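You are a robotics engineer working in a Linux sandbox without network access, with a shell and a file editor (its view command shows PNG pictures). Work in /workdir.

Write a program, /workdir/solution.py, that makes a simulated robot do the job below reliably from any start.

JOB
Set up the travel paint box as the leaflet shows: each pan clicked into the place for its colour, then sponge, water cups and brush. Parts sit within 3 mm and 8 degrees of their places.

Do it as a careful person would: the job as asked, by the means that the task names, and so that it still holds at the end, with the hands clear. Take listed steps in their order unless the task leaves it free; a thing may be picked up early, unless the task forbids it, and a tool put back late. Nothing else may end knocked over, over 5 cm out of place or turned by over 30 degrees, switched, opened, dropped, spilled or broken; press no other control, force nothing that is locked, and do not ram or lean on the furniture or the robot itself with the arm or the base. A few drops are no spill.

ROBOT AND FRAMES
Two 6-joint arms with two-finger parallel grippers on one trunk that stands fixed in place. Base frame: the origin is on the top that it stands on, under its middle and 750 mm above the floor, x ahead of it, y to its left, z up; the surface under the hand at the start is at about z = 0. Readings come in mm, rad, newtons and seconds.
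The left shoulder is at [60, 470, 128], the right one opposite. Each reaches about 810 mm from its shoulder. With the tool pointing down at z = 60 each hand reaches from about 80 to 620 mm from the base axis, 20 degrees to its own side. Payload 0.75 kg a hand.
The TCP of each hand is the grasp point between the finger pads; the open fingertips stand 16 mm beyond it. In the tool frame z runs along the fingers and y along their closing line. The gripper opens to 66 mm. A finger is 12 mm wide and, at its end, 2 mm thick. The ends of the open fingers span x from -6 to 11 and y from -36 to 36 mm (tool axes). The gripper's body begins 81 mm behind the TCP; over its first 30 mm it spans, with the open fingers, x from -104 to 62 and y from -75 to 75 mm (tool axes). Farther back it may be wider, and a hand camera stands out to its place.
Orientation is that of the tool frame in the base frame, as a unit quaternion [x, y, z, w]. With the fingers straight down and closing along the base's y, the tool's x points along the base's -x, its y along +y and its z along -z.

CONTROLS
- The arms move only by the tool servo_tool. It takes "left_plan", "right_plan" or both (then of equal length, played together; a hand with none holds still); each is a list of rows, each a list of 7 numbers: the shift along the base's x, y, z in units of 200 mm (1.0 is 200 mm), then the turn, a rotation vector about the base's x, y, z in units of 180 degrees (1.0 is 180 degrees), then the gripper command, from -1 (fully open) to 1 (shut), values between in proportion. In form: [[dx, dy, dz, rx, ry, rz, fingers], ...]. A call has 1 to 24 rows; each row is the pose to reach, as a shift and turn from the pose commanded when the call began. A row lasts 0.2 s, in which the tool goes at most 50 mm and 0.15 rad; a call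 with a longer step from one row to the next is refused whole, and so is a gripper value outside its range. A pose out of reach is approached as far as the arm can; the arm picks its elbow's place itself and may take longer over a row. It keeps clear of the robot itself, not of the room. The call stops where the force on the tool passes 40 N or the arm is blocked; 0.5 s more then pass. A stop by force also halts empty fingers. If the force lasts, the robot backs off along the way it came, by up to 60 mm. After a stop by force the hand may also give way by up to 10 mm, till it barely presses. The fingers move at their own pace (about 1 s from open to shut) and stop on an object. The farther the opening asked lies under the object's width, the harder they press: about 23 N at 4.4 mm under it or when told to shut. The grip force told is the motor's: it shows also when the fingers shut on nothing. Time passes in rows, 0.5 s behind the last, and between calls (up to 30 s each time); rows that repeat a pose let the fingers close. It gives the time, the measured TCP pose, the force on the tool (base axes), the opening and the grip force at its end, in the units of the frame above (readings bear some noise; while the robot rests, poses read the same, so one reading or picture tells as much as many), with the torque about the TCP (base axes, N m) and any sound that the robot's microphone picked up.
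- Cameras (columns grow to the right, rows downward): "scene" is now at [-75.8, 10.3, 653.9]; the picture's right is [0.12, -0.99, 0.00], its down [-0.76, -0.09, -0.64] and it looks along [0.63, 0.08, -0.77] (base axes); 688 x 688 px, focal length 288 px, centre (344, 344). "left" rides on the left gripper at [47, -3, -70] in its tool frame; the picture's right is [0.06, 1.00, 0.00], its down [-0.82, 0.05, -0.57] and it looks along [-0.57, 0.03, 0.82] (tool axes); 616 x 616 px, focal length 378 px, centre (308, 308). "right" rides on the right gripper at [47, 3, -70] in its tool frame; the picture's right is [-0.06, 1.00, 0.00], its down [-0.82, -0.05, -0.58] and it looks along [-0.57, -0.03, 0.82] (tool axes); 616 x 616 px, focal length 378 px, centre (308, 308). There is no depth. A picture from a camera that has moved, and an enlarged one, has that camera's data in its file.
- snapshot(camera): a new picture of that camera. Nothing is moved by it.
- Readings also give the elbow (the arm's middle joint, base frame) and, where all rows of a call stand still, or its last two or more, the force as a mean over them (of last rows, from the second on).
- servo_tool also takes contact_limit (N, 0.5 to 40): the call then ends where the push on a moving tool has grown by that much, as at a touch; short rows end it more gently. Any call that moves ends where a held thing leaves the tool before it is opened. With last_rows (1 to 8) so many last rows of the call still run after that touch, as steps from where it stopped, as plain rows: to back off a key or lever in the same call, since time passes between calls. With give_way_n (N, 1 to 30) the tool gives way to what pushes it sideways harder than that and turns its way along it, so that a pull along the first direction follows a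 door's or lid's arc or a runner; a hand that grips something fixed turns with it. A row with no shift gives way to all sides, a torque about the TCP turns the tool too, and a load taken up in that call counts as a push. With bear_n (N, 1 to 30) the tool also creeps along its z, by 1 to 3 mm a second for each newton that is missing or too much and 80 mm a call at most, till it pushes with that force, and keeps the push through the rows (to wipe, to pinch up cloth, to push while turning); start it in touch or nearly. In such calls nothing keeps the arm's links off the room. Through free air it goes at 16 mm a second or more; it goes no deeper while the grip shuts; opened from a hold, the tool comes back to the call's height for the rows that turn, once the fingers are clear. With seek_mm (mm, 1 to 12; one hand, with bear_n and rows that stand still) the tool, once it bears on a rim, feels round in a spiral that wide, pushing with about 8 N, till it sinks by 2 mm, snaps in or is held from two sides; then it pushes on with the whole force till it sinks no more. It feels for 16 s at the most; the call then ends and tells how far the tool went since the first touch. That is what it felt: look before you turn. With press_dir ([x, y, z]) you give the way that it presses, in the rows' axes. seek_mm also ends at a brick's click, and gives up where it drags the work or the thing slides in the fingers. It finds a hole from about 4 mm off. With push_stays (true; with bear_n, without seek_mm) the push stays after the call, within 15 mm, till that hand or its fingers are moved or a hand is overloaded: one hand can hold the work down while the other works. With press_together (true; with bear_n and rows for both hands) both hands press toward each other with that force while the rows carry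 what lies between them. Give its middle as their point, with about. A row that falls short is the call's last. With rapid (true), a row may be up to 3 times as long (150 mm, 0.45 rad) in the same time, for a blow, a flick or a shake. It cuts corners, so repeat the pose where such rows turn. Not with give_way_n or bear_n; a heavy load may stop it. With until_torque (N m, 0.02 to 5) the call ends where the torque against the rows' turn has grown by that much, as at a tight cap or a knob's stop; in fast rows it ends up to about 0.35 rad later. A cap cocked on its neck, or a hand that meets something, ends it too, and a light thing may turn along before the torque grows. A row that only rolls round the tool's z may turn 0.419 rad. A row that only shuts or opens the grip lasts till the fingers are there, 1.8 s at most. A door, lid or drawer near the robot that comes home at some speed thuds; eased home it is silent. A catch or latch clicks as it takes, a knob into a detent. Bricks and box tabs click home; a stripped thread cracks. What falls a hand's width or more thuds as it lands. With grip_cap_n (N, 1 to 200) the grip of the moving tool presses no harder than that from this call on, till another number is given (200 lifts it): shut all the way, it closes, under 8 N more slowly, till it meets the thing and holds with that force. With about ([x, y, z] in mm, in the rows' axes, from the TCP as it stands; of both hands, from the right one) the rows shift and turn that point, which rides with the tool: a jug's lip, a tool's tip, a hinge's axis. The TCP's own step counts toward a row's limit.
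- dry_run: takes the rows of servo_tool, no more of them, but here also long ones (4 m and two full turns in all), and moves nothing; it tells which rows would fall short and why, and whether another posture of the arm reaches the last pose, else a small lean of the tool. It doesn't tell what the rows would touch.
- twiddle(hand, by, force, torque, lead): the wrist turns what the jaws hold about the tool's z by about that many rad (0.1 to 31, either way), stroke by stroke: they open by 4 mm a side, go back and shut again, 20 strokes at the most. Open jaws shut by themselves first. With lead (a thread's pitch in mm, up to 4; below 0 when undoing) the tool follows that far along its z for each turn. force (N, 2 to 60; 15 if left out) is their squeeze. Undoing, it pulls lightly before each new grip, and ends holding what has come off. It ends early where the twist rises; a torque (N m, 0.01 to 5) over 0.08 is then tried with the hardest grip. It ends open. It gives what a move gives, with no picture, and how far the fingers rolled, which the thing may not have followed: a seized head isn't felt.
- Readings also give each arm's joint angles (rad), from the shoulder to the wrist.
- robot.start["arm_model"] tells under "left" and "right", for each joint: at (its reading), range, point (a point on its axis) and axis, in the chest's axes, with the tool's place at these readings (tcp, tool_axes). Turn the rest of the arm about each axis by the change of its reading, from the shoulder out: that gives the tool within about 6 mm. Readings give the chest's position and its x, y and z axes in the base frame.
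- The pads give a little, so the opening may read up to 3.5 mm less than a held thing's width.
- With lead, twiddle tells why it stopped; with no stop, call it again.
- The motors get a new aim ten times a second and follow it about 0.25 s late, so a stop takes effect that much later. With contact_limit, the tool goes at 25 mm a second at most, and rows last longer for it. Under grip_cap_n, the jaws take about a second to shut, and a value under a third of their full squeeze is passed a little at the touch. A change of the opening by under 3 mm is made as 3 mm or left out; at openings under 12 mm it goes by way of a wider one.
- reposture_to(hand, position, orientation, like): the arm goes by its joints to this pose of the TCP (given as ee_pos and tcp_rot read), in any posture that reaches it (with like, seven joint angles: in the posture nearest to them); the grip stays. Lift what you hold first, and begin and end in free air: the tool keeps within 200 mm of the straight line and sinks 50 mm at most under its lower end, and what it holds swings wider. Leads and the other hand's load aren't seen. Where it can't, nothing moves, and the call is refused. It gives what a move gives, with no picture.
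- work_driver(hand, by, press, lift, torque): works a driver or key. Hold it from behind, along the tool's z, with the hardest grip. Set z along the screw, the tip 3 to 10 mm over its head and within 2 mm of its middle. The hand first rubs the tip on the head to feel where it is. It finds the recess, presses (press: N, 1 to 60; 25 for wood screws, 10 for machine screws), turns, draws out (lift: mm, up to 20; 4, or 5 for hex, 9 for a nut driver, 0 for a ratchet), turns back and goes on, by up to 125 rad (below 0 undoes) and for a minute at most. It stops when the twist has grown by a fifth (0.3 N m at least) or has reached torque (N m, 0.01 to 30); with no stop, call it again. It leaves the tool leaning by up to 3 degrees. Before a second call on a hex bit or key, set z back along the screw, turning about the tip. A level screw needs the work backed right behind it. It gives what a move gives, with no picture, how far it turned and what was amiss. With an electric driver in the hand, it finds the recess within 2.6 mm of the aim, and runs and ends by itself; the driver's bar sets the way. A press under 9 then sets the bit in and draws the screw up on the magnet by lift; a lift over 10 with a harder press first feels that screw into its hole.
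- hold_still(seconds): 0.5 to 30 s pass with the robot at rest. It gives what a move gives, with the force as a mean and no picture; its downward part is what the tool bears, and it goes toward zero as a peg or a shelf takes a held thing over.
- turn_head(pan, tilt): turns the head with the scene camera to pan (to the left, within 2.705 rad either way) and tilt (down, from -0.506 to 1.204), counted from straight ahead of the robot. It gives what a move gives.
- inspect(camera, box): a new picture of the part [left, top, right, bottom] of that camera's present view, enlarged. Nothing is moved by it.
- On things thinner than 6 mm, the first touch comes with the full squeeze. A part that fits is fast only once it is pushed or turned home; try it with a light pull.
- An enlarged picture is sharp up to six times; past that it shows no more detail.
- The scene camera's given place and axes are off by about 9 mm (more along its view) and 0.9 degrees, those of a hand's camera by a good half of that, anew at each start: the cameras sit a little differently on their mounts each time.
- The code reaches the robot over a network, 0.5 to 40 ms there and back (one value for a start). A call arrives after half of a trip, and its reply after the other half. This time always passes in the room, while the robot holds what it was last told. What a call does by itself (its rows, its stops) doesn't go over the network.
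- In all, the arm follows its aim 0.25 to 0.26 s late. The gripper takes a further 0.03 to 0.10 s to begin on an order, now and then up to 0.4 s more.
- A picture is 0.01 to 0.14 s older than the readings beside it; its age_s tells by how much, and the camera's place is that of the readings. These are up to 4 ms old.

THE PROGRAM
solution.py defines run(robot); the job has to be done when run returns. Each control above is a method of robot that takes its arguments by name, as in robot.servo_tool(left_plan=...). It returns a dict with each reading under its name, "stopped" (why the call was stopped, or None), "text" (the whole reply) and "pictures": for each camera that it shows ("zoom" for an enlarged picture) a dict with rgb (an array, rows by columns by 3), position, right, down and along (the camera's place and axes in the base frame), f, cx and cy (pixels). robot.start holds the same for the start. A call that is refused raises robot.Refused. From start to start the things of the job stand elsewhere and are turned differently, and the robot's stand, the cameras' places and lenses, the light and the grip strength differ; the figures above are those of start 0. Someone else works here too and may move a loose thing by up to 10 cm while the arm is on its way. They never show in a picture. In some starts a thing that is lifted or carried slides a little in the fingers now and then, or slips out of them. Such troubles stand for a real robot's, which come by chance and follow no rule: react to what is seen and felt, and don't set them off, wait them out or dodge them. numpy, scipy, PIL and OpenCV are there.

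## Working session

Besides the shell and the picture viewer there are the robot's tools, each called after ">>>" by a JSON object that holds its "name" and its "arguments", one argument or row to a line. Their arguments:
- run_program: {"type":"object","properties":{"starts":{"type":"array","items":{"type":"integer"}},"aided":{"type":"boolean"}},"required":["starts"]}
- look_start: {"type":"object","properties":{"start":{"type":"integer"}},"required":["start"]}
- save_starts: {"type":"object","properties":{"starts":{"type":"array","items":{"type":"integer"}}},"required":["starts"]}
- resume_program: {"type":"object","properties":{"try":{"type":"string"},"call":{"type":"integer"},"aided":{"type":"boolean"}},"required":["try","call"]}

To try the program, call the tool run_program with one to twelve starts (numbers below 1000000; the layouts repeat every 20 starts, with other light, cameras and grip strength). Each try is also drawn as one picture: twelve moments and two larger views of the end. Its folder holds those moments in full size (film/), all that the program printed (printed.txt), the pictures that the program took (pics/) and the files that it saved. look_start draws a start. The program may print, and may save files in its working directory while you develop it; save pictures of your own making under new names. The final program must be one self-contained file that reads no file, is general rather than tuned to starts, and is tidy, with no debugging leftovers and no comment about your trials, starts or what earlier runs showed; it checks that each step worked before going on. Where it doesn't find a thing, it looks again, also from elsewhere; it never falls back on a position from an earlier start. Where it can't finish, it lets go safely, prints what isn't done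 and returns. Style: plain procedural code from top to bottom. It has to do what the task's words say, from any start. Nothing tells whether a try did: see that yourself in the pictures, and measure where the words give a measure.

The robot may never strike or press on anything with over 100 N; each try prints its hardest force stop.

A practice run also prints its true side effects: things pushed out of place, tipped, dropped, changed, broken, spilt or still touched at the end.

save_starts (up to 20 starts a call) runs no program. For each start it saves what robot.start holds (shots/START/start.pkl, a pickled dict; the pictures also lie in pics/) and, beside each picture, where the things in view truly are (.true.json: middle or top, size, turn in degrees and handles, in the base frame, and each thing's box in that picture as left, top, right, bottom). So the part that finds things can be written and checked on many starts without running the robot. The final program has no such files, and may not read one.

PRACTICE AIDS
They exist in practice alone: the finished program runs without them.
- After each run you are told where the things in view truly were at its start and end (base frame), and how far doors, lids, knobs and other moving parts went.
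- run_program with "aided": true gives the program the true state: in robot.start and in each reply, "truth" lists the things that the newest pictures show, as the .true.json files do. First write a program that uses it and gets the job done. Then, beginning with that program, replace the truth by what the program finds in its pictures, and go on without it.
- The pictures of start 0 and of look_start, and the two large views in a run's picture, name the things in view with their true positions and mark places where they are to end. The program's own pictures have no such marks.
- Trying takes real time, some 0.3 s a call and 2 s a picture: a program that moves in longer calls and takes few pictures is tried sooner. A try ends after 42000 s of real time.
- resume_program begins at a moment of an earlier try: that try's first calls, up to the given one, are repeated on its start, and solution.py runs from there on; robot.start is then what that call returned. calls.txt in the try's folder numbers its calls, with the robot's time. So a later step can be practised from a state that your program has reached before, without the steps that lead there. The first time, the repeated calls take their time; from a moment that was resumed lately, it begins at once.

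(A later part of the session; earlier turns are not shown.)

>>> {"name": "run_program", "arguments": {
  "starts": [45,40,41,43]
}}

```text
start 45: the program ran to its end; ended at 970 s after 495 calls; force stops 0; side effects: none; picture: runs/017_start45/film.png
truly, at the start (base frame, mm): firm sponge block middle [452.0, 314.0, 23.0], turned -150.0 degrees; small water cup middle [404.0, -52.0, 27.0], turned -92.0 degrees; small water cup middle [353.0, -189.0, 27.0], turned 68.0 degrees; short travel brush middle [466.0, -122.0, 28.0], turned -90.0 degrees; white full pan middle [237.0, -88.0, 19.0], turned -44.0 degrees; yellow full pan middle [211.0, 289.0, 19.0], turned 79.0 degrees; orange full pan middle [420.0, -233.0, 6.0], turned -101.0 degrees; red full pan middle [341.0, 287.0, 19.0], turned 86.0 degrees; pink full pan middle [178.0, 105.0, 12.0], turned -90.0 degrees; purple full pan middle [383.0, -118.0, 19.0], turned -38.0 degrees; blue full pan middle [199.0, 159.0, 19.0], turned -112.0 degrees; teal full pan middle [521.0, -160.0, 19.0], turned 74.0 degrees; green full pan middle [285.0, -95.0, 19.0], turned -55.0 degrees; brown full pan middle [181.0, 385.0, 6.0], turned -179.0 degrees; grey full pan middle [177.0, 208.0, 12.0], turned 124.0 degrees; black full pan middle [292.0, -227.0, 15.0], turned -26.0 degrees
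truly, at the end (base frame, mm): firm sponge block middle [290.0, 185.0, 25.0], turned 90.0 degrees; small water cup middle [262.0, -1.0, 30.0], turned -69.0 degrees; small water cup middle [316.0, -2.0, 30.0], turned 122.0 degrees; short travel brush middle [289.0, 94.0, 30.0], turned -90.0 degrees; white full pan middle [317.0, 152.0, 21.0], turned 90.0 degrees; yellow full pan middle [317.0, 129.0, 21.0], turned 89.0 degrees; orange full pan middle [317.0, 107.0, 21.0], turned -91.0 degrees; red full pan middle [317.0, 84.0, 21.0], turned 90.0 degrees; pink full pan middle [316.0, 61.0, 21.0], turned -91.0 degrees; purple full pan middle [316.0, 38.0, 21.0], turned -90.0 degrees; blue full pan middle [263.0, 153.0, 21.0], turned -90.0 degrees; teal full pan middle [263.0, 130.0, 21.0], turned 91.0 degrees; green full pan middle [263.0, 107.0, 21.0], turned 89.0 degrees; brown full pan middle [263.0, 84.0, 21.0], turned 90.0 degrees; grey full pan middle [262.0, 61.0, 21.0], turned 90.0 degrees; black full pan middle [262.0, 39.0, 21.0], turned 91.0 degrees
Not done: brush
calls 488 real 860 cpu 104

start 40: the program ran to its end; ended at 5624 s after 2706 calls; force stops 3, the hardest at 45 N; side effects: none; picture: runs/017_start40/film.png
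truly, at the start (base frame, mm): firm sponge block middle [478.0, 361.0, 23.0], turned -134.0 degrees; small water cup middle [397.0, -95.0, 27.0], turned -90.0 degrees; small water cup middle [196.0, -210.0, 27.0], turned 40.0 degrees; short travel brush middle [466.0, -122.0, 28.0], turned -90.0 degrees; white full pan middle [413.0, -153.0, 19.0], turned 179.0 degrees; yellow full pan middle [156.0, 171.0, 6.0], turned -30.0 degrees; orange full pan middle [365.0, -231.0, 13.0], turned 178.0 degrees; red full pan middle [197.0, 406.0, 15.0], turned -22.0 degrees; pink full pan middle [403.0, 359.0, 19.0], turned 30.0 degrees; purple full pan middle [368.0, -176.0, 19.0], turned 17.0 degrees; blue full pan middle [180.0, 72.0, 13.0], turned -122.0 degrees; teal full pan middle [273.0, -126.0, 19.0], turned -126.0 degrees; green full pan middle [199.0, 2.0, 19.0], turned 93.0 degrees; brown full pan middle [446.0, 279.0, 19.0], turned -13.0 degrees; grey full pan middle [355.0, 390.0, 19.0], turned 37.0 degrees; black full pan middle [249.0, -230.0, 13.0], turned 0.0 degrees
truly, at the end (base frame, mm): firm sponge block middle [174.0, 29.0, 31.0], turned -87.0 degrees; small water cup middle [346.0, 366.0, 27.0], turned 45.0 degrees; small water cup middle [268.0, 26.0, 38.0], turned -135.0 degrees; short travel brush middle [126.0, -71.0, 21.0], turned -87.0 degrees; white full pan middle [203.0, -2.0, 29.0], turned -86.0 degrees; yellow full pan middle [118.0, 51.0, 6.0], turned 91.0 degrees; orange full pan middle [247.0, 298.0, 19.0], turned 136.0 degrees; red full pan middle [207.0, -70.0, 26.0], turned 93.0 degrees; pink full pan middle [336.0, 295.0, 19.0], turned -2.0 degrees; purple full pan middle [210.0, -115.0, 24.0], turned 93.0 degrees; blue full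 pan middle [149.0, -4.0, 25.0], turned 93.0 degrees; teal full pan middle [151.0, -27.0, 25.0], turned 93.0 degrees; green full pan middle [152.0, -50.0, 24.0], turned 93.0 degrees; brown full pan middle [153.0, -73.0, 23.0], turned 93.0 degrees; grey full pan middle [155.0, -95.0, 23.0], turned -87.0 degrees; black full pan middle [156.0, -118.0, 22.0], turned 93.0 degrees
Not done: purple, red, yellow, pink, orange, white, black, brown, teal, grey, green, blue, sponge, back cup, front cup, brush
calls 2685 real 7658 cpu 1559

start 41: the program ran to its end; ended at 2111 s after 1092 calls; force stops 2, the hardest at 43 N; side effects: pb pink is still touched; picture: runs/017_start41/film.png
truly, at the start (base frame, mm): firm sponge block middle [180.0, 164.0, 19.0], turned 136.0 degrees; small water cup middle [175.0, -149.0, 20.0], turned 74.0 degrees; small water cup middle [261.0, -45.0, 27.0], turned 55.0 degrees; short travel brush middle [466.0, -72.0, 28.0], turned -90.0 degrees; white full pan middle [207.0, -18.0, 19.0], turned 122.0 degrees; yellow full pan middle [416.0, 430.0, 19.0], turned 104.0 degrees; orange full pan middle [420.0, -74.0, 19.0], turned 79.0 degrees; red full pan middle [370.0, 462.0, 6.0], turned 96.0 degrees; pink full pan middle [166.0, 367.0, 10.0], turned -33.0 degrees; purple full pan middle [277.0, -108.0, 19.0], turned -83.0 degrees; blue full pan middle [281.0, 304.0, 19.0], turned 22.0 degrees; teal full pan middle [233.0, -167.0, 19.0], turned 26.0 degrees; green full pan middle [393.0, -30.0, 19.0], turned -102.0 degrees; brown full pan middle [467.0, 411.0, 19.0], turned -21.0 degrees; grey full pan middle [287.0, 464.0, 12.0], turned -1.0 degrees; black full pan middle [207.0, -77.0, 19.0], turned 162.0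 degrees
truly, at the end (base frame, mm): firm sponge block middle [295.0, 236.0, 25.0], turned -90.0 degrees; small water cup middle [268.0, 48.0, 30.0], turned -36.0 degrees; small water cup middle [322.0, 48.0, 30.0], turned 72.0 degrees; short travel brush middle [295.0, 144.0, 30.0], turned -91.0 degrees; white full pan middle [322.0, 202.0, 21.0], turned 90.0 degrees; yellow full pan middle [322.0, 179.0, 21.0], turned 90.0 degrees; orange full pan middle [322.0, 156.0, 21.0], turned 90.0 degrees; red full pan middle [322.0, 134.0, 21.0], turned -89.0 degrees; pink full pan middle [293.0, 511.0, 276.0], turned 1.0 degrees; purple full pan middle [322.0, 88.0, 21.0], turned -90.0 degrees; blue full pan middle [322.0, 111.0, 21.0], turned -90.0 degrees; teal full pan middle [268.0, 179.0, 21.0], turned -90.0 degrees; green full pan middle [268.0, 157.0, 21.0], turned 90.0 degrees; brown full pan middle [268.0, 134.0, 21.0], turned -90.0 degrees; grey full pan middle [268.0, 111.0, 21.0], turned -90.0 degrees; black full pan middle [268.0, 88.0, 21.0], turned 90.0 degrees
Not done: pink, blue, brush
calls 1083 real 2541 cpu 402

start 43: the program ran to its end; ended at 9669 s after 4341 calls; force stops 10, the hardest at 60 N; side effects: none; picture: runs/017_start43/film.png
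truly, at the start (base frame, mm): firm sponge block middle [427.0, 371.0, 23.0], turned -112.0 degrees; small water cup middle [393.0, -164.0, 27.0], turned -127.0 degrees; small water cup middle [157.0, -140.0, 17.0], turned 88.0 degrees; short travel brush middle [466.0, -122.0, 28.0], turned -90.0 degrees; white full pan middle [548.0, -150.0, 19.0], turned -114.0 degrees; yellow full pan middle [229.0, 279.0, 19.0], turned -90.0 degrees; orange full pan middle [268.0, -184.0, 19.0], turned -153.0 degrees; red full pan middle [340.0, 413.0, 6.0], turned 79.0 degrees; pink full pan middle [327.0, 294.0, 19.0], turned -125.0 degrees; purple full pan middle [171.0, 21.0, 10.0], turned 76.0 degrees; blue full pan middle [468.0, 230.0, 19.0], turned 175.0 degrees; teal full pan middle [208.0, -30.0, 19.0], turned 5.0 degrees; green full pan middle [204.0, -87.0, 19.0], turned -118.0 degrees; brown full pan middle [375.0, 268.0, 19.0], turned -6.0 degrees; grey full pan middle [208.0, 406.0, 16.0], turned 23.0 degrees; black full pan middle [305.0, -85.0, 19.0], turned -141.0 degrees
truly, at the end (base frame, mm): firm sponge block middle [341.0, 283.0, 23.0], turned 48.0 degrees; small water cup middle [309.0, 2.0, 33.0], turned 89.0 degrees; small water cup middle [255.0, 4.0, 36.0], turned -14.0 degrees; short travel brush middle [286.0, 97.0, 38.0], turned -93.0 degrees; white full pan middle [122.0, 52.0, 6.0], turned -91.0 degrees; yellow full pan middle [86.0, 127.0, 6.0], turned -46.0 degrees; orange full pan middle [448.0, 152.0, 26.0], turned 34.0 degrees; red full pan middle [311.0, 88.0, 27.0], turned -91.0 degrees; pink full pan middle [84.0, 207.0, 6.0], turned -90.0 degrees; purple full pan middle [308.0, 50.0, 29.0], turned -144.0 degrees; blue full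 pan middle [260.0, 159.0, 33.0], turned -93.0 degrees; teal full pan middle [259.0, 136.0, 32.0], turned -93.0 degrees; green full pan middle [426.0, 2.0, 21.0], turned -171.0 degrees; brown full pan middle [222.0, 332.0, 19.0], turned 102.0 degrees; grey full pan middle [255.0, 74.0, 34.0], turned 36.0 degrees; black full pan middle [246.0, 278.0, 19.0], turned -135.0 degrees
Not done: purple, red, yellow, pink, orange, white, black, brown, grey, green, sponge, back cup, front cup, brush
calls 4285 real 13969 cpu 3251
```

```bash
cd /workdir; ls; ls runs | tail -20; wc -l src/*.py devhook.py
```

```text
an1.py
an2.py
an3.py
an4.py
an5.py
an6.py
boxfit0.py
boxfit1.pkl
boxfit1.py
build.sh
cal0.py
core.py
cup0.py
cup1.py
dev.py
dev2.py
dev3.py
devhook.py
devsetup.py
exp.py
exp_gather.py
fing0.py
fing1.py
lib0.py
lib1.py
pan0.py
parfit.py
pics
runs
shots
solution.py
src
start0
stats.py
sub.py
summ.py
t_box.py
t_br.py
t_dry.py
t_dry2.py
t_fit.py
t_ov.py
t_plan.py
t_surv.py
tmp_a.py
tmp_b.py
tr.sh
013_start26
013_start27
013_start28
013_start29
014_start30
014_start31
014_start32
014_start33
014_start34
014_start35
014_start36
014_start37
014_start38
014_start39
015_start25
016_start25
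017_start40
017_start41
017_start43
017_start45
  133 src/p1_geom.py
  154 src/p2_models.py
  192 src/p3_vision.py
  146 src/p4_motion.py
  118 src/p5_calibrate.py
  121 src/p6_world.py
  161 src/p7_seeing.py
  192 src/p8_planning.py
  352 src/p9_task.py
   69 devhook.py
 1638 total
```

```bash
cd /workdir; cat src/p9_task.py
```

```text
# ---------------------------------------------------------------- looking round

def parking_pose(hand):
    return pose(DOWN, (300, 540 * SIDE[hand], 280))


def park(cell, hands):
    for hand in hands:
        if not is_near(true_pose(cell, hand), parking_pose(hand), 50, 0.3):
            travel(cell, hand, parking_pose(hand))


def take_turn(cell, hand, gap):
    """Sends the other hand out of the way; this one opens to gap as it moves next."""
    park(cell, [other for other in SIDE if other != hand])
    cell[hand]["grip"] = 1 - gap / 33


def scene_view(cell, area):
    """One sharp picture from the head that shows the points area, put together from enlarged ones."""
    head = cell["head"]
    u, side = project(head, area), int(0.42 * head["f"])
    size = np.array(head["rgb"].shape[1::-1])
    counts = np.minimum(np.ceil(np.ptp(u, axis=0) / side), size // side).astype(int)
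    left, top = np.clip((u.min(0) + u.max(0) - counts * side) / 2, 0, size - counts * side).astype(int)
    tiles = [[take_picture(cell, "scene", (x, y, x + side, y + side)) for x in left + side * np.arange(counts[0])]
             for y in top + side * np.arange(counts[1])]
    rgb = np.vstack([np.hstack([tile["rgb"] for tile in row]) for row in tiles])
    return dict(make_view(dict(tiles[0][0], rgb=rgb), head["T"]), white=head.get("white"))


def level_box(T):
    return pose(turn(turn_vector(T[:3, :3])[2] * EZ), (*T[:2, 3], RIB_LEVEL))


def seek_box(cell):
    """Looks over the table for the box. Gives the view and the box's pose in it, or None."""
    for pan, tilt in ((0, 1.0), (0.3, 0.9), (-0.3, 0.9)):
        send(cell, "turn_head", pan=pan, tilt=tilt)
        whole = take_picture(cell, "scene")
        cell["head"] = make_view(whole, camera_pose(whole))
        view = scene_view(cell, corners((60, -600, 0), (620, 600, 0)))
        for yaw in (0, 0.25, -0.25):
            for place in ((x, y, RIB_LEVEL) for x in (300, 450) for y in (0, 170, -170)):
                box = find_box(view, pose(turn(yaw * EZ), place), 110, 0.1)
                if box is not None:
                    return view, box
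    return None


def note_things(cell, view):
    """Finds the parts in a view from the head; what else stands beside the board is kept as clutter."""
    view["solids"] = supports(cell)[1:3] + ROBOT
    spots = identify(cell, view)
    spots = spots[~on_board(cell, spots, -35) & (least_clearance(other_solids(cell) + ROBOT, spots[:, None]) > 22)]
    groups = [spots[np.linalg.norm(spots - spot, axis=1) < 70] * (1, 1, 0) for spot in spots]
    cell["clutter"] = [solid(np.vstack(group[:, None] + prism(6, 0, 30, 6))) for group in groups]


def search_with_hands(cell, wanted):
    """Looks down from one place after another until the wanted things are found."""
    for y in (0, 170, 340, -170, -340):
        for x in (0, -150, 130):
            if all(thing["T"] is not None for thing in wanted):
                return
            target = apply(cell["box"], (x, y, 0))
            options = [(hand, viewing_pose(cell, hand, target, 260, R @ DOWN)) for hand in SIDE for R in spins(8)]
            hand, tool = min(options, key=lambda option: strain(cell, option[0], option[1][None])[0]
                             + max(30 - room_for(fixed_solids(cell), option[1][None], 66)[0], 0))
            take_turn(cell, hand, 66)
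            if travel(cell, hand, tool):
                identify(cell, hand_view(cell, hand, supports(cell)[1:3] + ROBOT))


def search(cell, wanted):
    """Finds all loose parts anew from the head, and the wanted ones also from elsewhere if need be."""
    park(cell, SIDE)
    for thing in cell["things"]:
        if not thing["done"]:
            thing["T"] = None
    note_things(cell, scene_view(cell, apply(cell["box"], corners((-240, -470, -18), (330, 470, 0)))))
    search_with_hands(cell, wanted)


def see_box(cell, view):
    """The box's pose in a hand's view, or None. As the box may slide, this renews its place."""
    box, share, _ = refit_box(view, cell["box"])
    if share < 0.55:
        box = find_box(view, cell["box"], 20, 0.05)
    if box is not None:
        cell["box"] = level_box(box)
        for thing in cell["things"]:
            if thing["done"]:
                thing["T"] = cell["box"] @ thing["place"]
    return box


def look_at(cell, hand, thing):
    """Renews the thing's pose from close by. It becomes None where the thing isn't seen there."""
    kind, view = thing["kind"], hand_view(cell, hand, other_solids(cell, thing, -1.2))
    box = see_box(cell, dict(view, solids=view["solids"] + [hull_of(thing, 2)])) if over_box(cell, thing["T"][:3, 3]) else None
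    thing["seated"] = box is not None and is_seated(view, box, thing)
    if thing["seated"]:
        thing["T"] = box @ thing["place"]
        return True
    T, share, _ = seek_kind(view, supports(cell) + other_solids(cell, thing), kind, thing["T"][:3, 3], 14, [thing["T"]])
    is_there = share > 0.5 and has_colour(view, thing, T)
    thing["T"] = squared(kind, T) if is_there else None
    return is_there


def is_seated(view, box, thing):
    """Whether the view shows the thing in its place."""
    kind, place = thing["kind"], box @ thing["place"]
    view = dict(view, solids=view["solids"] + [moved_solid(box, KIT[2])])
    model = KINDS[kind]["models"][thing["name"] == "white"]
    T, share, _ = fit_model(view, model, place, (3, 2, 1, 0.6), spread=(3, 3, 1.5, 0.1, 0.1, 0.1))
    return share > 0.5 and is_near(aligned(kind, T, place), place, 2.3, 0.1) and has_colour(view, thing, T)


def aligned(kind, T, like):
    """A round thing's pose, spun about its axis to be like another."""
    if kind not in ("cup", "brush"):
        return T
    x = unit(np.cross(like[:3, 1], T[:3, 2]))
    return pose(np.c_[x, np.cross(T[:3, 2], x), T[:3, 2]], T[:3, 3])


def see_held(cell, hand, view, thing, meant):
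    """The pose in the tool's frame of the held thing, which may have slid from the one meant; or None."""
    shape = KINDS[thing["kind"]]
    model = shape["models"][thing["name"] == "white"]
    view = dict(view, T=mount(cell, hand), solids=finger_solids(gap_of(cell, hand)))
    turns = np.array([turn(a * EY) @ meant[:3, :3] for a in np.arange(-0.6, 0.61, 0.04)])
    fits = [fit_model(view, model, T, shape["grain"] * np.array([2, 1.2, 0.7, 0.4, 0.3]), meant, (3, 0.4, 3, 0.02, 0.3, 0.02))
            for T in propose(view, model, turns, meant[:3, 3], 14, shape["grain"], 4) + [meant]]
    T, share, _ = max(fits, key=merit)
    return aligned(thing["kind"], T, meant) if share > 0.45 else None


# ---------------------------------------------------------------- handling the parts

SQUEEZE = {"pan": 18, "sponge": 8, "cup": 9, "brush": 12}


def holds(cell, move):
    return max(move["width"] - 7, 4) < gap_of(cell, move["hand"]) < move["width"] + 3.5


def let_go(cell, hand, opening):
    set_gap(cell, hand, opening)
    return move_to(cell, hand, [above(true_pose(cell, hand), LOOK_HEIGHT)], 8)


def grip(cell, thing, move):
    """Shuts the fingers on the thing. Where that sits fast, the hand gives way until both touch it."""
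    hand, before = move["hand"], true_pose(cell, move["hand"])
    set_gap(cell, hand, 0, grip_cap_n=SQUEEZE[thing["kind"]])
    excess = gap_of(cell, hand) - move["width"]
    if 1 < excess < 8:
        now = true_pose(cell, hand)
        move_to(cell, hand, [shifted(now, np.sign((now - before)[:3, 3] @ now[:3, 1]) * excess / 2 * now[:3, 1])], 2)
    return holds(cell, move)


def pick_up(cell, thing, ways, move):
    """Goes to the thing, looks at it and lifts it. Gives the move so begun, or None."""
    for _ in range(3):
        hand, aimed_at = move["hand"], move["tool"]
        take_turn(cell, hand, move["opening"])
        if not travel(cell, hand, above(aimed_at, LOOK_HEIGHT)):
            break
        move = choose_move(cell, thing, ways, near=aimed_at) if look_at(cell, hand, thing) else None
        if move is None or thing["seated"] and not thing["failed"]:
            return None
        if move["hand"] == hand and is_near(move["tool"], aimed_at, 15, 0.4):
            tool = move["tool"]
            set_gap(cell, hand, move["opening"])
            if (move_to(cell, hand, [above(tool, 20), tool], 7) and is_near(true_pose(cell, hand), tool, 4, 0.1)
                    and grip(cell, thing, move) and move_to(cell, hand, [above(tool, 25)], 8) and holds(cell, move)):
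                return move
            let_go(cell, hand, move["opening"])
            break
    thing["failed"].append(move["tool"])
    return None


def spot_for(cell, hand, thing, held, opening):
    """The best free spot on which to lay down the thing as it is held, or None."""
    goals = np.array([T @ pose(R) for T in free_spots(cell, thing) for R in KINDS[thing["kind"]]["same"]])
    costs = tool_costs(cell, goals @ inverse(held), opening, obstacles(cell, thing), 0.5)[list(SIDE).index(hand)]
    return goals[np.argmin(costs)] if costs.min() < np.inf else None


def take_aim(cell, thing, move):
    """Looks how the thing sits in the fingers and where its goal is; gives the tool pose that joins them."""
    hand = move["hand"]
    view = hand_view(cell, hand, other_solids(cell, thing, -1.2))
    held = see_held(cell, hand, view, thing, move["meant"])
    if held is not None:
        move["held"] = held
    thing["T"] = true_pose(cell, hand) @ move["held"]
    if move["final"]:
        box = see_box(cell, dict(view, solids=view["solids"] + [hull_of(thing, 1)]))
        if box is not None:
            move["goal"] = box @ move["place"]
    return move["goal"] @ inverse(move["held"])


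def put_down(cell, thing, move):
    """Carries the held thing to its goal, lowers it until it is fully down, and lets go."""
    hand = move["hand"]
    move.update(meant=move["held"], place=inverse(cell["box"]) @ move["goal"], opening=move["width"] + 6)
    tool, height = move["goal"] @ inverse(move["held"]), 30
    for tries_left in range(7, -1, -1):
        arrived = travel(cell, hand, above(tool, height), thing, move["held"]) if height == 30 else move_to(
            cell, hand, [above(tool, height)], 6)
        if not holds(cell, move):
            thing["T"] = None
            return
        tool = take_aim(cell, thing, move)
        fits = angles_for(cell, hand, tool) is not None and room_for(obstacles(cell, thing), tool[None], move["opening"])[0] > -2
        spot = None if fits else spot_for(cell, hand, thing, move["held"], move["opening"])
        if spot is not None and tries_left:
            move.update(goal=spot, final=False)
            tool, height = spot @ inverse(move["held"]), 30
        elif tries_left and (not arrived or height == 30 and move["final"]):
            height = 10 if arrived else 30
        else:
            move_to(cell, hand, [above(tool, 7), above(tool, -1.5)], 3)
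            miss = difference(true_pose(cell, hand) @ move["held"], move["goal"])[:3]
            is_level = thing["kind"] != "brush" or abs(miss @ move["goal"][:3, 2]) < 1.1
            if not move["final"] or miss[2] < 2.1 and is_level:
                break
            height = 10
    thing["T"] = true_pose(cell, hand) @ move["held"]
    let_go(cell, hand, move["opening"])
    look_at(cell, hand, thing)


def click_in(cell, thing):
    """Presses on the pan with both fingertips, harder each time, until it is heard to snap in."""
    top = shifted(thing["T"], 6 * EZ)
    tools = np.array([top @ pose(R @ DOWN) @ pose(p=-TIP) for R in spins(2)])
    costs = tool_costs(cell, shifted(tools, 3 * EZ), 13, obstacles(cell, thing), 0.5)
    costs += [[0 if is_near(true_pose(cell, hand), tool, 80, 1.5) else 1.5 for tool in tools] for hand in SIDE]
    i, j = np.unravel_index(np.argmin(costs), costs.shape)
    hand, tool = list(SIDE)[i], tools[j]
    take_turn(cell, hand, 13)
    if not (travel(cell, hand, above(tool, 20)) and look_at(cell, hand, thing) and thing["seated"]):
        return False
    tool, snaps = shifted(tool, thing["T"][:3, 3] + 6 * EZ - top[:3, 3]), cell["snaps"]
    if move_to(cell, hand, [above(tool, 8), tool], 4):
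        touch = read_angles(cell, hand)
        for force in (14, 22, 29, 35):
            if not push_down(cell, hand, touch, force) or cell["snaps"] > snaps:
                break
    move_to(cell, hand, [above(tool, 25)], 8)
    return cell["snaps"] > snaps


def move_once(cell, thing, aside=False):
    """Takes the thing one step on the way to its place. Returns False where there is no way."""
    ways = plan_ways(cell, thing, aside)
    move = choose_move(cell, thing, ways)
    if move is None:
        return False
    move = pick_up(cell, thing, ways, move)
    if move is not None:
        thing["failed"] = []
        put_down(cell, thing, move)
    return True


def make_room(cell, thing):
    """Moves aside the loose part that is nearest to the thing or to its place."""
    points = np.array([thing["T"][:3, 3], apply(cell["box"], thing["place"][:3, 3])])
    loose = [other for other in cell["things"] if other is not thing and other["T"] is not None and not other["done"]]
    near = [other for other in loose if clearance(hull_of(other), points).min() < 60]
    return any(move_once(cell, other, aside=True) for other in sorted(near, key=lambda other: clearance(hull_of(other), points).min()))


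def install(cell, thing):
    """Works on one part until it sits in its place; a pan must also have clicked."""
    thing["seated"] = False
    for _ in range(8):
        if thing["T"] is None:
            search(cell, [thing])
        if thing["T"] is None:
            return
        snaps = cell["snaps"]
        if not move_once(cell, thing) and not make_room(cell, thing):
            cell["clutter"] = []
        if thing["T"] is not None and thing["seated"]:
            thing["done"] = thing["kind"] != "pan" or cell["snaps"] > snaps or click_in(cell, thing)
            thing["failed"].append(pose())
        if thing["done"]:
            return


def check_box(cell):
    """Looks at the box from the head and marks the parts that aren't in their places as not done."""
    park(cell, SIDE)
    view = scene_view(cell, apply(cell["box"], corners((-70, -125, -5), (70, 125, 25))))
    box = refit_box(dict(view, solids=other_solids(cell)), cell["box"])[0]
    for thing in cell["things"]:
        if thing["done"] and not is_seated(dict(view, solids=other_solids(cell, thing, -1.2)), box, thing):
            thing.update(done=False, T=None)


# ---------------------------------------------------------------- the job

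def get_ready(cell):
    """Finds the box, calibrates the arms and the head on it, and finds the parts."""
    for hand in SIDE:
        move_to(cell, hand, [parking_pose(hand)], 40)
        reset_aim(cell, hand)
    found = seek_box(cell)
    if found is None:
        return False
    view, box = found
    cell["box"] = cell["box_guess"] = level_box(box)
    for hand in SIDE:
        take_turn(cell, hand, 66)
        if not (calibrate(cell, hand) or calibrate(cell, hand)):
            return False
    view["T"] = cell["head"]["T"] = cell["box"] @ inverse(box) @ view["T"]
    view["white"] = cell["head"]["white"] = white_of(cell, [view])
    note_things(cell, view)
    cell["bare"] = view
    search_with_hands(cell, cell["things"])
    return True


def run(robot):
    cell = {"robot": robot, "reply": robot.start, "snaps": 0, "sightings": [], "things": list_things(), "clutter": []}
    for hand in SIDE:
        tool = read_pose(cell, hand)
        cell[hand] = {"aim": tool, "grip": -1.0, "ways": np.zeros(6), "trim": np.zeros((2, 6)), "errors": np.zeros(18), "white": None,
                      "mount": inverse(tool) @ camera_pose(robot.start["pictures"][hand])}
    if get_ready(cell):
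        for _ in range(3):
            for thing in cell["things"]:
                if not thing["done"]:
                    install(cell, thing)
            check_box(cell)
            if all(thing["done"] for thing in cell["things"]):
                break
    missing = [thing["name"] for thing in cell["things"] if not thing["done"]]
    print("Not done: " + ", ".join(missing) if missing else "The paint box is set up.")
```

```bash
cd /workdir; cat src/p1_geom.py src/p2_models.py
```

```text
import numpy as np
import cv2
from scipy.ndimage import gaussian_filter1d
from scipy.optimize import least_squares, linear_sum_assignment
from scipy.sparse import csr_matrix
from scipy.spatial import ConvexHull
from scipy.spatial.transform import Rotation

SIDE = {"left": 1, "right": -1}
EX, EY, EZ = np.eye(3)
DOWN = np.diag([-1.0, 1.0, -1.0])


# ---------------------------------------------------------------- geometry

def turn(vector):
    return Rotation.from_rotvec(np.asarray(vector, float)).as_matrix()


def turn_vector(R):
    return Rotation.from_matrix(R).as_rotvec()


def pose(R=None, p=(0, 0, 0)):
    T = np.eye(4)
    T[:3, 3] = p
    if R is not None:
        T[:3, :3] = R
    return T


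def inverse(T):
    return pose(T[:3, :3].T, -T[:3, :3].T @ T[:3, 3])


def apply(T, X):
    return np.asarray(X, float) @ T[:3, :3].T + T[:3, 3]


def shifted(T, d):
    return T + pose(p=d) - np.eye(4)


def nudged(T, x):
    """T shifted by x[:3] and turned about its own origin by x[3:]."""
    return pose(turn(x[3:]) @ T[:3, :3], T[:3, 3] + x[:3])


def difference(A, B):
    """The shift and turn that take pose B to pose A."""
    return np.r_[A[:3, 3] - B[:3, 3], turn_vector(A[:3, :3] @ B[:3, :3].T)]


def is_near(A, B, mm, rad):
    d = difference(A, B)
    return np.linalg.norm(d[:3]) < mm and np.linalg.norm(d[3:]) < rad


def unit(v):
    return v / (np.linalg.norm(v, axis=-1, keepdims=True) + 1e-12)


def corners(low, high):
    return np.array([(x, y, z) for x in (low[0], high[0]) for y in (low[1], high[1])
                     for z in (low[2], high[2])], float)


def spins(count):
    return [turn(a * EZ) for a in np.arange(count) * 2 * np.pi / count]


def prism(radius, low, high, sides=12):
    return np.array([R @ (radius, 0, z) for R in spins(sides) for z in (low, high)])


def solid(points):
    """The convex hull of points as planes: inside is where all are negative."""
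    return np.unique(ConvexHull(points).equations.round(6), axis=0)


def moved_solid(T, planes):
    normals = planes[:, :3] @ T[:3, :3].T
    return np.c_[normals, planes[:, 3] - normals @ T[:3, 3]]


def clearance(planes, X):
    """How far the points X are outside a solid, at least; negative inside."""
    return (planes[:, :3] @ X.reshape(-1, 3).T + planes[:, 3:]).max(0).reshape(X.shape[:-1])


def hides(planes, eye, X):
    """Which of the points X the solid hides from the eye."""
    start = planes[:, :3] @ eye + planes[:, 3]
    rate = (X - eye) @ planes[:, :3].T + 1e-9
    t = -start / rate
    enter = np.where(rate < 0, t, 0).max(1)
    leave = np.where(rate > 0, t, 1).min(1)
    return (np.minimum(leave, 1) - enter) * np.linalg.norm(X - eye, axis=1) > 0.3


# ---------------------------------------------------------------- the arms' kinematics

def forward(hand, q):
    """Tool pose and Jacobian at the six joint angles q."""
    s = SIDE[hand]
    links = ((60, 470 * s, 128), (0, 0, 0), (59.55, 0, 300), (0, 0, 0), (0, 0, 300), (0, 0, 0))
    R, p, axes, points = np.eye(3), np.zeros(3), np.zeros((6, 3)), np.zeros((6, 3))
    for j in range(6):
        p = p + R @ links[j]
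        c, n = np.cos(q[j]), np.sin(q[j])
        if j in (1, 2, 4):
            axes[j], R = R[:, 1], R @ ((c, 0, n), (0, 1, 0), (-n, 0, c))
        else:
            axes[j], R = -s * R[:, 2], R @ ((c, s * n, 0), (-s * n, c, 0), (0, 0, 1))
        points[j] = p
    p = p + 199.8 * R[:, 2]
    return pose(R, p), np.hstack([np.cross(axes, p - points), axes]).T


def backward(hand, T):
    """Joint angles (elbow up, wrist bent down) for one or many tool poses T; NaN where out of reach."""
    s = SIDE[hand]
    x, y, z = np.moveaxis(T[..., :3, 3] - 199.8 * T[..., :3, 2] - (60, 470 * s, 128), -1, 0)
    upper, fore, crook, far = np.hypot(59.55, 300), 300, np.arctan2(59.55, 300), np.sqrt(x ** 2 + y ** 2 + z ** 2)
    far = np.where((far > 60) & (far < upper + fore), far, np.nan)
    lean = np.arctan2(np.hypot(x, y), z) - np.arccos((upper ** 2 + far ** 2 - fore ** 2) / (2 * upper * far))
    bend = np.pi - np.arccos((upper ** 2 + fore ** 2 - far ** 2) / (2 * upper * fore))
    azimuth, pitch = np.arctan2(y, x), lean + bend
    out, side = (np.stack([np.cos(a), np.sin(a), 0 * a], -1) for a in (azimuth, azimuth + np.pi / 2))
    along = np.sin(pitch)[..., None] * out + np.cos(pitch)[..., None] * EZ
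    W = np.stack([np.cross(side, along), side, along], -2) @ T[..., :3, :3]
    return np.stack([-s * azimuth, lean - crook, bend + crook, -s * np.arctan2(W[..., 1, 2], W[..., 0, 2]),
                     np.arccos(np.clip(W[..., 2, 2], -1, 1)), -s * np.arctan2(W[..., 2, 1], -W[..., 2, 0])], -1)


# ---------------------------------------------------------------- what the things look like
# A model is a table of short edge pieces. Its columns: place, piece vector, the way to the
# brighter side (zero if unknown), the normals of the two faces that meet there, and its sort.

MARKING, OUTLINE, RIB, GROOVE, CREASE = range(5)
NONE = np.zeros(3)


def line(a, b, sort, face=EZ, other=None, bright=NONE, spacing=3.0):
    a, b = np.array(a, float), np.array(b, float)
    n = max(1, int(round(np.linalg.norm(b - a) / spacing)))
    rest = np.r_[(b - a) / n, bright, face, face if other is None else other, sort]
    return np.c_[a + np.outer((np.arange(n) + 0.5) / n, b - a), np.tile(rest, (n, 1))]


def circle(centre, radius, sort, pieces, face=(0, 1), bright=(0, 0)):
    """A circle round z. The face's normal and the brighter side are given as (outward, upward)."""
    ways = [np.array([np.cos(a), np.sin(a), 0]) for a in np.linspace(0, 2 * np.pi, pieces + 1)]
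    return np.vstack([line(centre + radius * a, centre + radius * b, sort, face[0] * a + face[1] * EZ,
                           bright=bright[0] * a + bright[1] * EZ, spacing=9) for a, b in zip(ways, ways[1:])])


def block_model(size, sort, rounding=0.0, spacing=3.0):
    """The twelve edges of a block; a rounded edge is made of three."""
    half, rows = np.array(size) / 2, []
    bounds = np.linspace(0, np.pi / 2, 4 if rounding else 2)
    for i in range(3):
        along, u, v = np.roll(np.eye(3), -i, 0)
        for a, b in ((u, v), (u, -v), (-u, v), (-u, -v)):
            faces = np.outer(np.cos(bounds), a) + np.outer(np.sin(bounds), b)
            for face, other in zip(faces, faces[1:]):
                middle = (a + b) * (half - rounding) + rounding * unit(face + other)
                rows.append(line(middle - 0.93 * along * half, middle + 0.93 * along * half,
                                 sort, face, other, spacing=spacing))
    return np.vstack(rows)


def round_model(profile, facets, spacing=3.0):
    """The outline of a body turned about z, from its (radius, z) profile, bottom to top."""
    rows, step = [], 2 * np.pi / facets
    path = np.array([(0, profile[0][1])] + list(profile) + [(0, profile[-1][1])], float)
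    slopes = unit(np.diff(path, axis=0))
    for angle in np.arange(facets) * step:
        def at(r, z, a):
            return np.array([r * np.cos(angle + a), r * np.sin(angle + a), z])

        def normal(i, a):
            return at(slopes[i, 1], -slopes[i, 0], a)

        for i in (1, len(path) - 2):
            rows.append(line(at(*path[i], -step / 2), at(*path[i], step / 2), OUTLINE,
                             normal(i - 1, 0), normal(i, 0), spacing=9))
        for i in np.nonzero(np.diff(path[:, 1]) > 3)[0]:
            rows.append(line(at(*path[i], 0), at(*path[i + 1], 0), OUTLINE,
                             normal(i, -step / 2), normal(i, step / 2), spacing=spacing))
    return np.vstack(rows)


def block_patches(size, faces):
    """Points on these faces of a block, each with its normal; they miss the writing on a pan's label."""
    inner = np.array([(x, y, z) for x in (-0.6, 0, 0.6) for y in (-0.85, -0.72, 0.72, 0.85) for z in (-0.1, 0.1, 0.3)])
    return np.unique([np.r_[np.where(face, face, p) * size / 2, face] for face in faces for p in inner], axis=0)


def round_patches(rings):
    """Points on rings round z, each ring given as radius, height and the (outward, upward) normal."""
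    return np.array([np.r_[R @ (r, 0, z), R @ (out, 0, up)] for r, z, out, up in rings for R in spins(12)])


def pan_model(white):
    """A white body with paint sunk into its top and a label round it; both hardly show on the white pan."""
    half = np.array((9.5, 15, 6))
    rows = [block_model((19, 30, 11.9), OUTLINE)] + white * [block_model((18.5, 29.6, 11.5), CREASE)]
    for out, along in ((EX, EY), (-EX, EY), (EY, EX), (-EY, EX)):
        a, b = (out - along) * half + 1.2 * along, (out + along) * half - 1.2 * along
        if white:
            rows.append(line(a + 5.45 * EZ - 1.15 * out, b + 5.45 * EZ - 1.15 * out, GROOVE, EZ, 0.6 * EZ - 0.8 * out))
        else:
            rows.append(line(a + 6 * EZ - out, b + 6 * EZ - out, MARKING, bright=out))
            rows += [line(a + z * EZ, b + z * EZ, MARKING, out, bright=np.sign(z) * EZ) for z in (-3.0, 4.05)]
    return np.vstack(rows)


def sponge_model():
    return np.vstack([block_model((16.1, 76.4, 20), OUTLINE, 1.8, 4), block_model((15.6, 75.2, 19.6), CREASE, 0, 4)])


def cup_model():
    return np.vstack([round_model([(17.2, -14.05), (17.3, 11.9), (17.75, 11.9), (17.75, 14.05)], 36),
                      circle(14.05 * EZ, 15.55, MARKING, 36, bright=(1, 0))])


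def brush_model():
    """The brush along z, with its bristles up. But for its ferrule, it is darker than what lies behind."""
    profile = [(3.5, -71), (4.2, -68.5), (4.35, -45), (4.45, -8), (4.1, 22), (3.2, 48.5), (3.2, 54), (2.5, 60), (0.2, 71)]
    outline = round_model(profile, 18, 4)
    dark = (np.abs(outline[:, 2:3] - 35) > 13.5) & (outline[:, 2:3] > -70)
    outline[:, 6:9] = dark * unit(outline[:, 9:12] + outline[:, 12:15])
    return np.vstack([outline, circle(22 * EZ, 4.1, MARKING, 12, (1, 0), (0, 1)),
                      circle(48.5 * EZ, 3.2, MARKING, 12, (1, 0), (0, -1))])


def finger_model(gap):
    rows = []
    for s in (1, -1):
        tip_out, back, tip_in, tip_far, inner = (np.array(P) * (1, s, 1) + (0, s * gap / 2, 0) for P in (
            (9, 1.45, 16), (14.9, 15.3, -14.6), (9, -0.1, 16), (-1, -0.1, 16), (-12.1, 3, -14.6)))
        for p, q, bright, n in ((tip_out, back, EX, 12), (tip_in, tip_far, -s * EY, 8), (tip_far, inner, -s * EY, 12)):
            rows.append(line(p + 0.08 * (q - p), q + 0.08 * (p - q), MARKING, -EZ, bright=bright,
                             spacing=0.84 * np.linalg.norm(q - p) / n))
    return np.vstack(rows)


def hand_points():
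    """Points all over a shut hand in its tool frame, each with the side to which it opens."""
    sections = np.array([(-81, -36, 28, 3, 42), (-14.6, -12.1, 14.9, 3, 15.3), (16, -1, 9, 0, 1.6)]).T
    rows = []
    for z in (16, 13, 10, 6, 1, -6, -14.6, -30, -50, -81):
        x0, x1, y0, y1 = (np.interp(z, sections[0], column) for column in sections[1:])
        rows += [(x, s * y, z, s) for x in (x0, (x0 + x1) / 2, x1) for y in (y0, y1) for s in (1, -1)]
    rows += [(x, y, -81, 0) for x in (-104, 62) for y in np.linspace(-75, 75, 9)]
    rows += [(x, y, -81, 0) for x in (-70, -35, 0, 30) for y in (-75, 75)]
    rows += [(x, y, -115, 0) for x in (-104, 62) for y in (-75, 75)]
    rows += [(x, y, z, 0) for x, z in ((64, -58), (77, -77)) for y in (-24, 0, 24)]
    return np.array(rows + [(*p, 0) for p in prism(50, -240, -170, 6)])


def finger_solids(gap):
    return [solid(HAND[HAND[:, 3] == s, :3] + s * (gap / 2 - 0.75) * EY) for s in (1, -1)]


def box_model():
    """The ridges of the box. Its frame: the middle of its floor, at the height of the pockets' ribs."""
    rows = []
    for s in (1, -1):
        for i in range(7):
            y = 4.3 + 23 * (i - 3)
            rows.append(line((s * 13.6, y, 0), (s * 40.8, y, 0), RIB, spacing=4))
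        for x in (10.5, 43.9):
            rows.append(line((s * x, -64.8, 0.3), (s * x, 73.2, 0.3), RIB, spacing=4))
        rows.append(line((-35.5, 95 + s * 9.8, 2.9), (35.5, 95 + s * 9.8, 2.9), RIB, spacing=4))
        rows.append(line((s * 39.9, 88, 2.9), (s * 39.9, 102, 2.9), RIB))
        rows.append(circle(np.array([s * 27.2, -93.35, 2.15]), 19, RIB, 28))
        rows.append(line((s * 60.5, -113, 9.15), (s * 60.5, 113, 9.15), RIB, spacing=6))
        rows.append(line((-54, s * 118.9, 9.15), (54, s * 118.9, 9.15), RIB, spacing=5))
    return np.vstack(rows)


HAND = hand_points()
TIP = np.array([4.0, 0, 16])
BOX_MODEL = box_model()
RIB_LEVEL = 18.0
```

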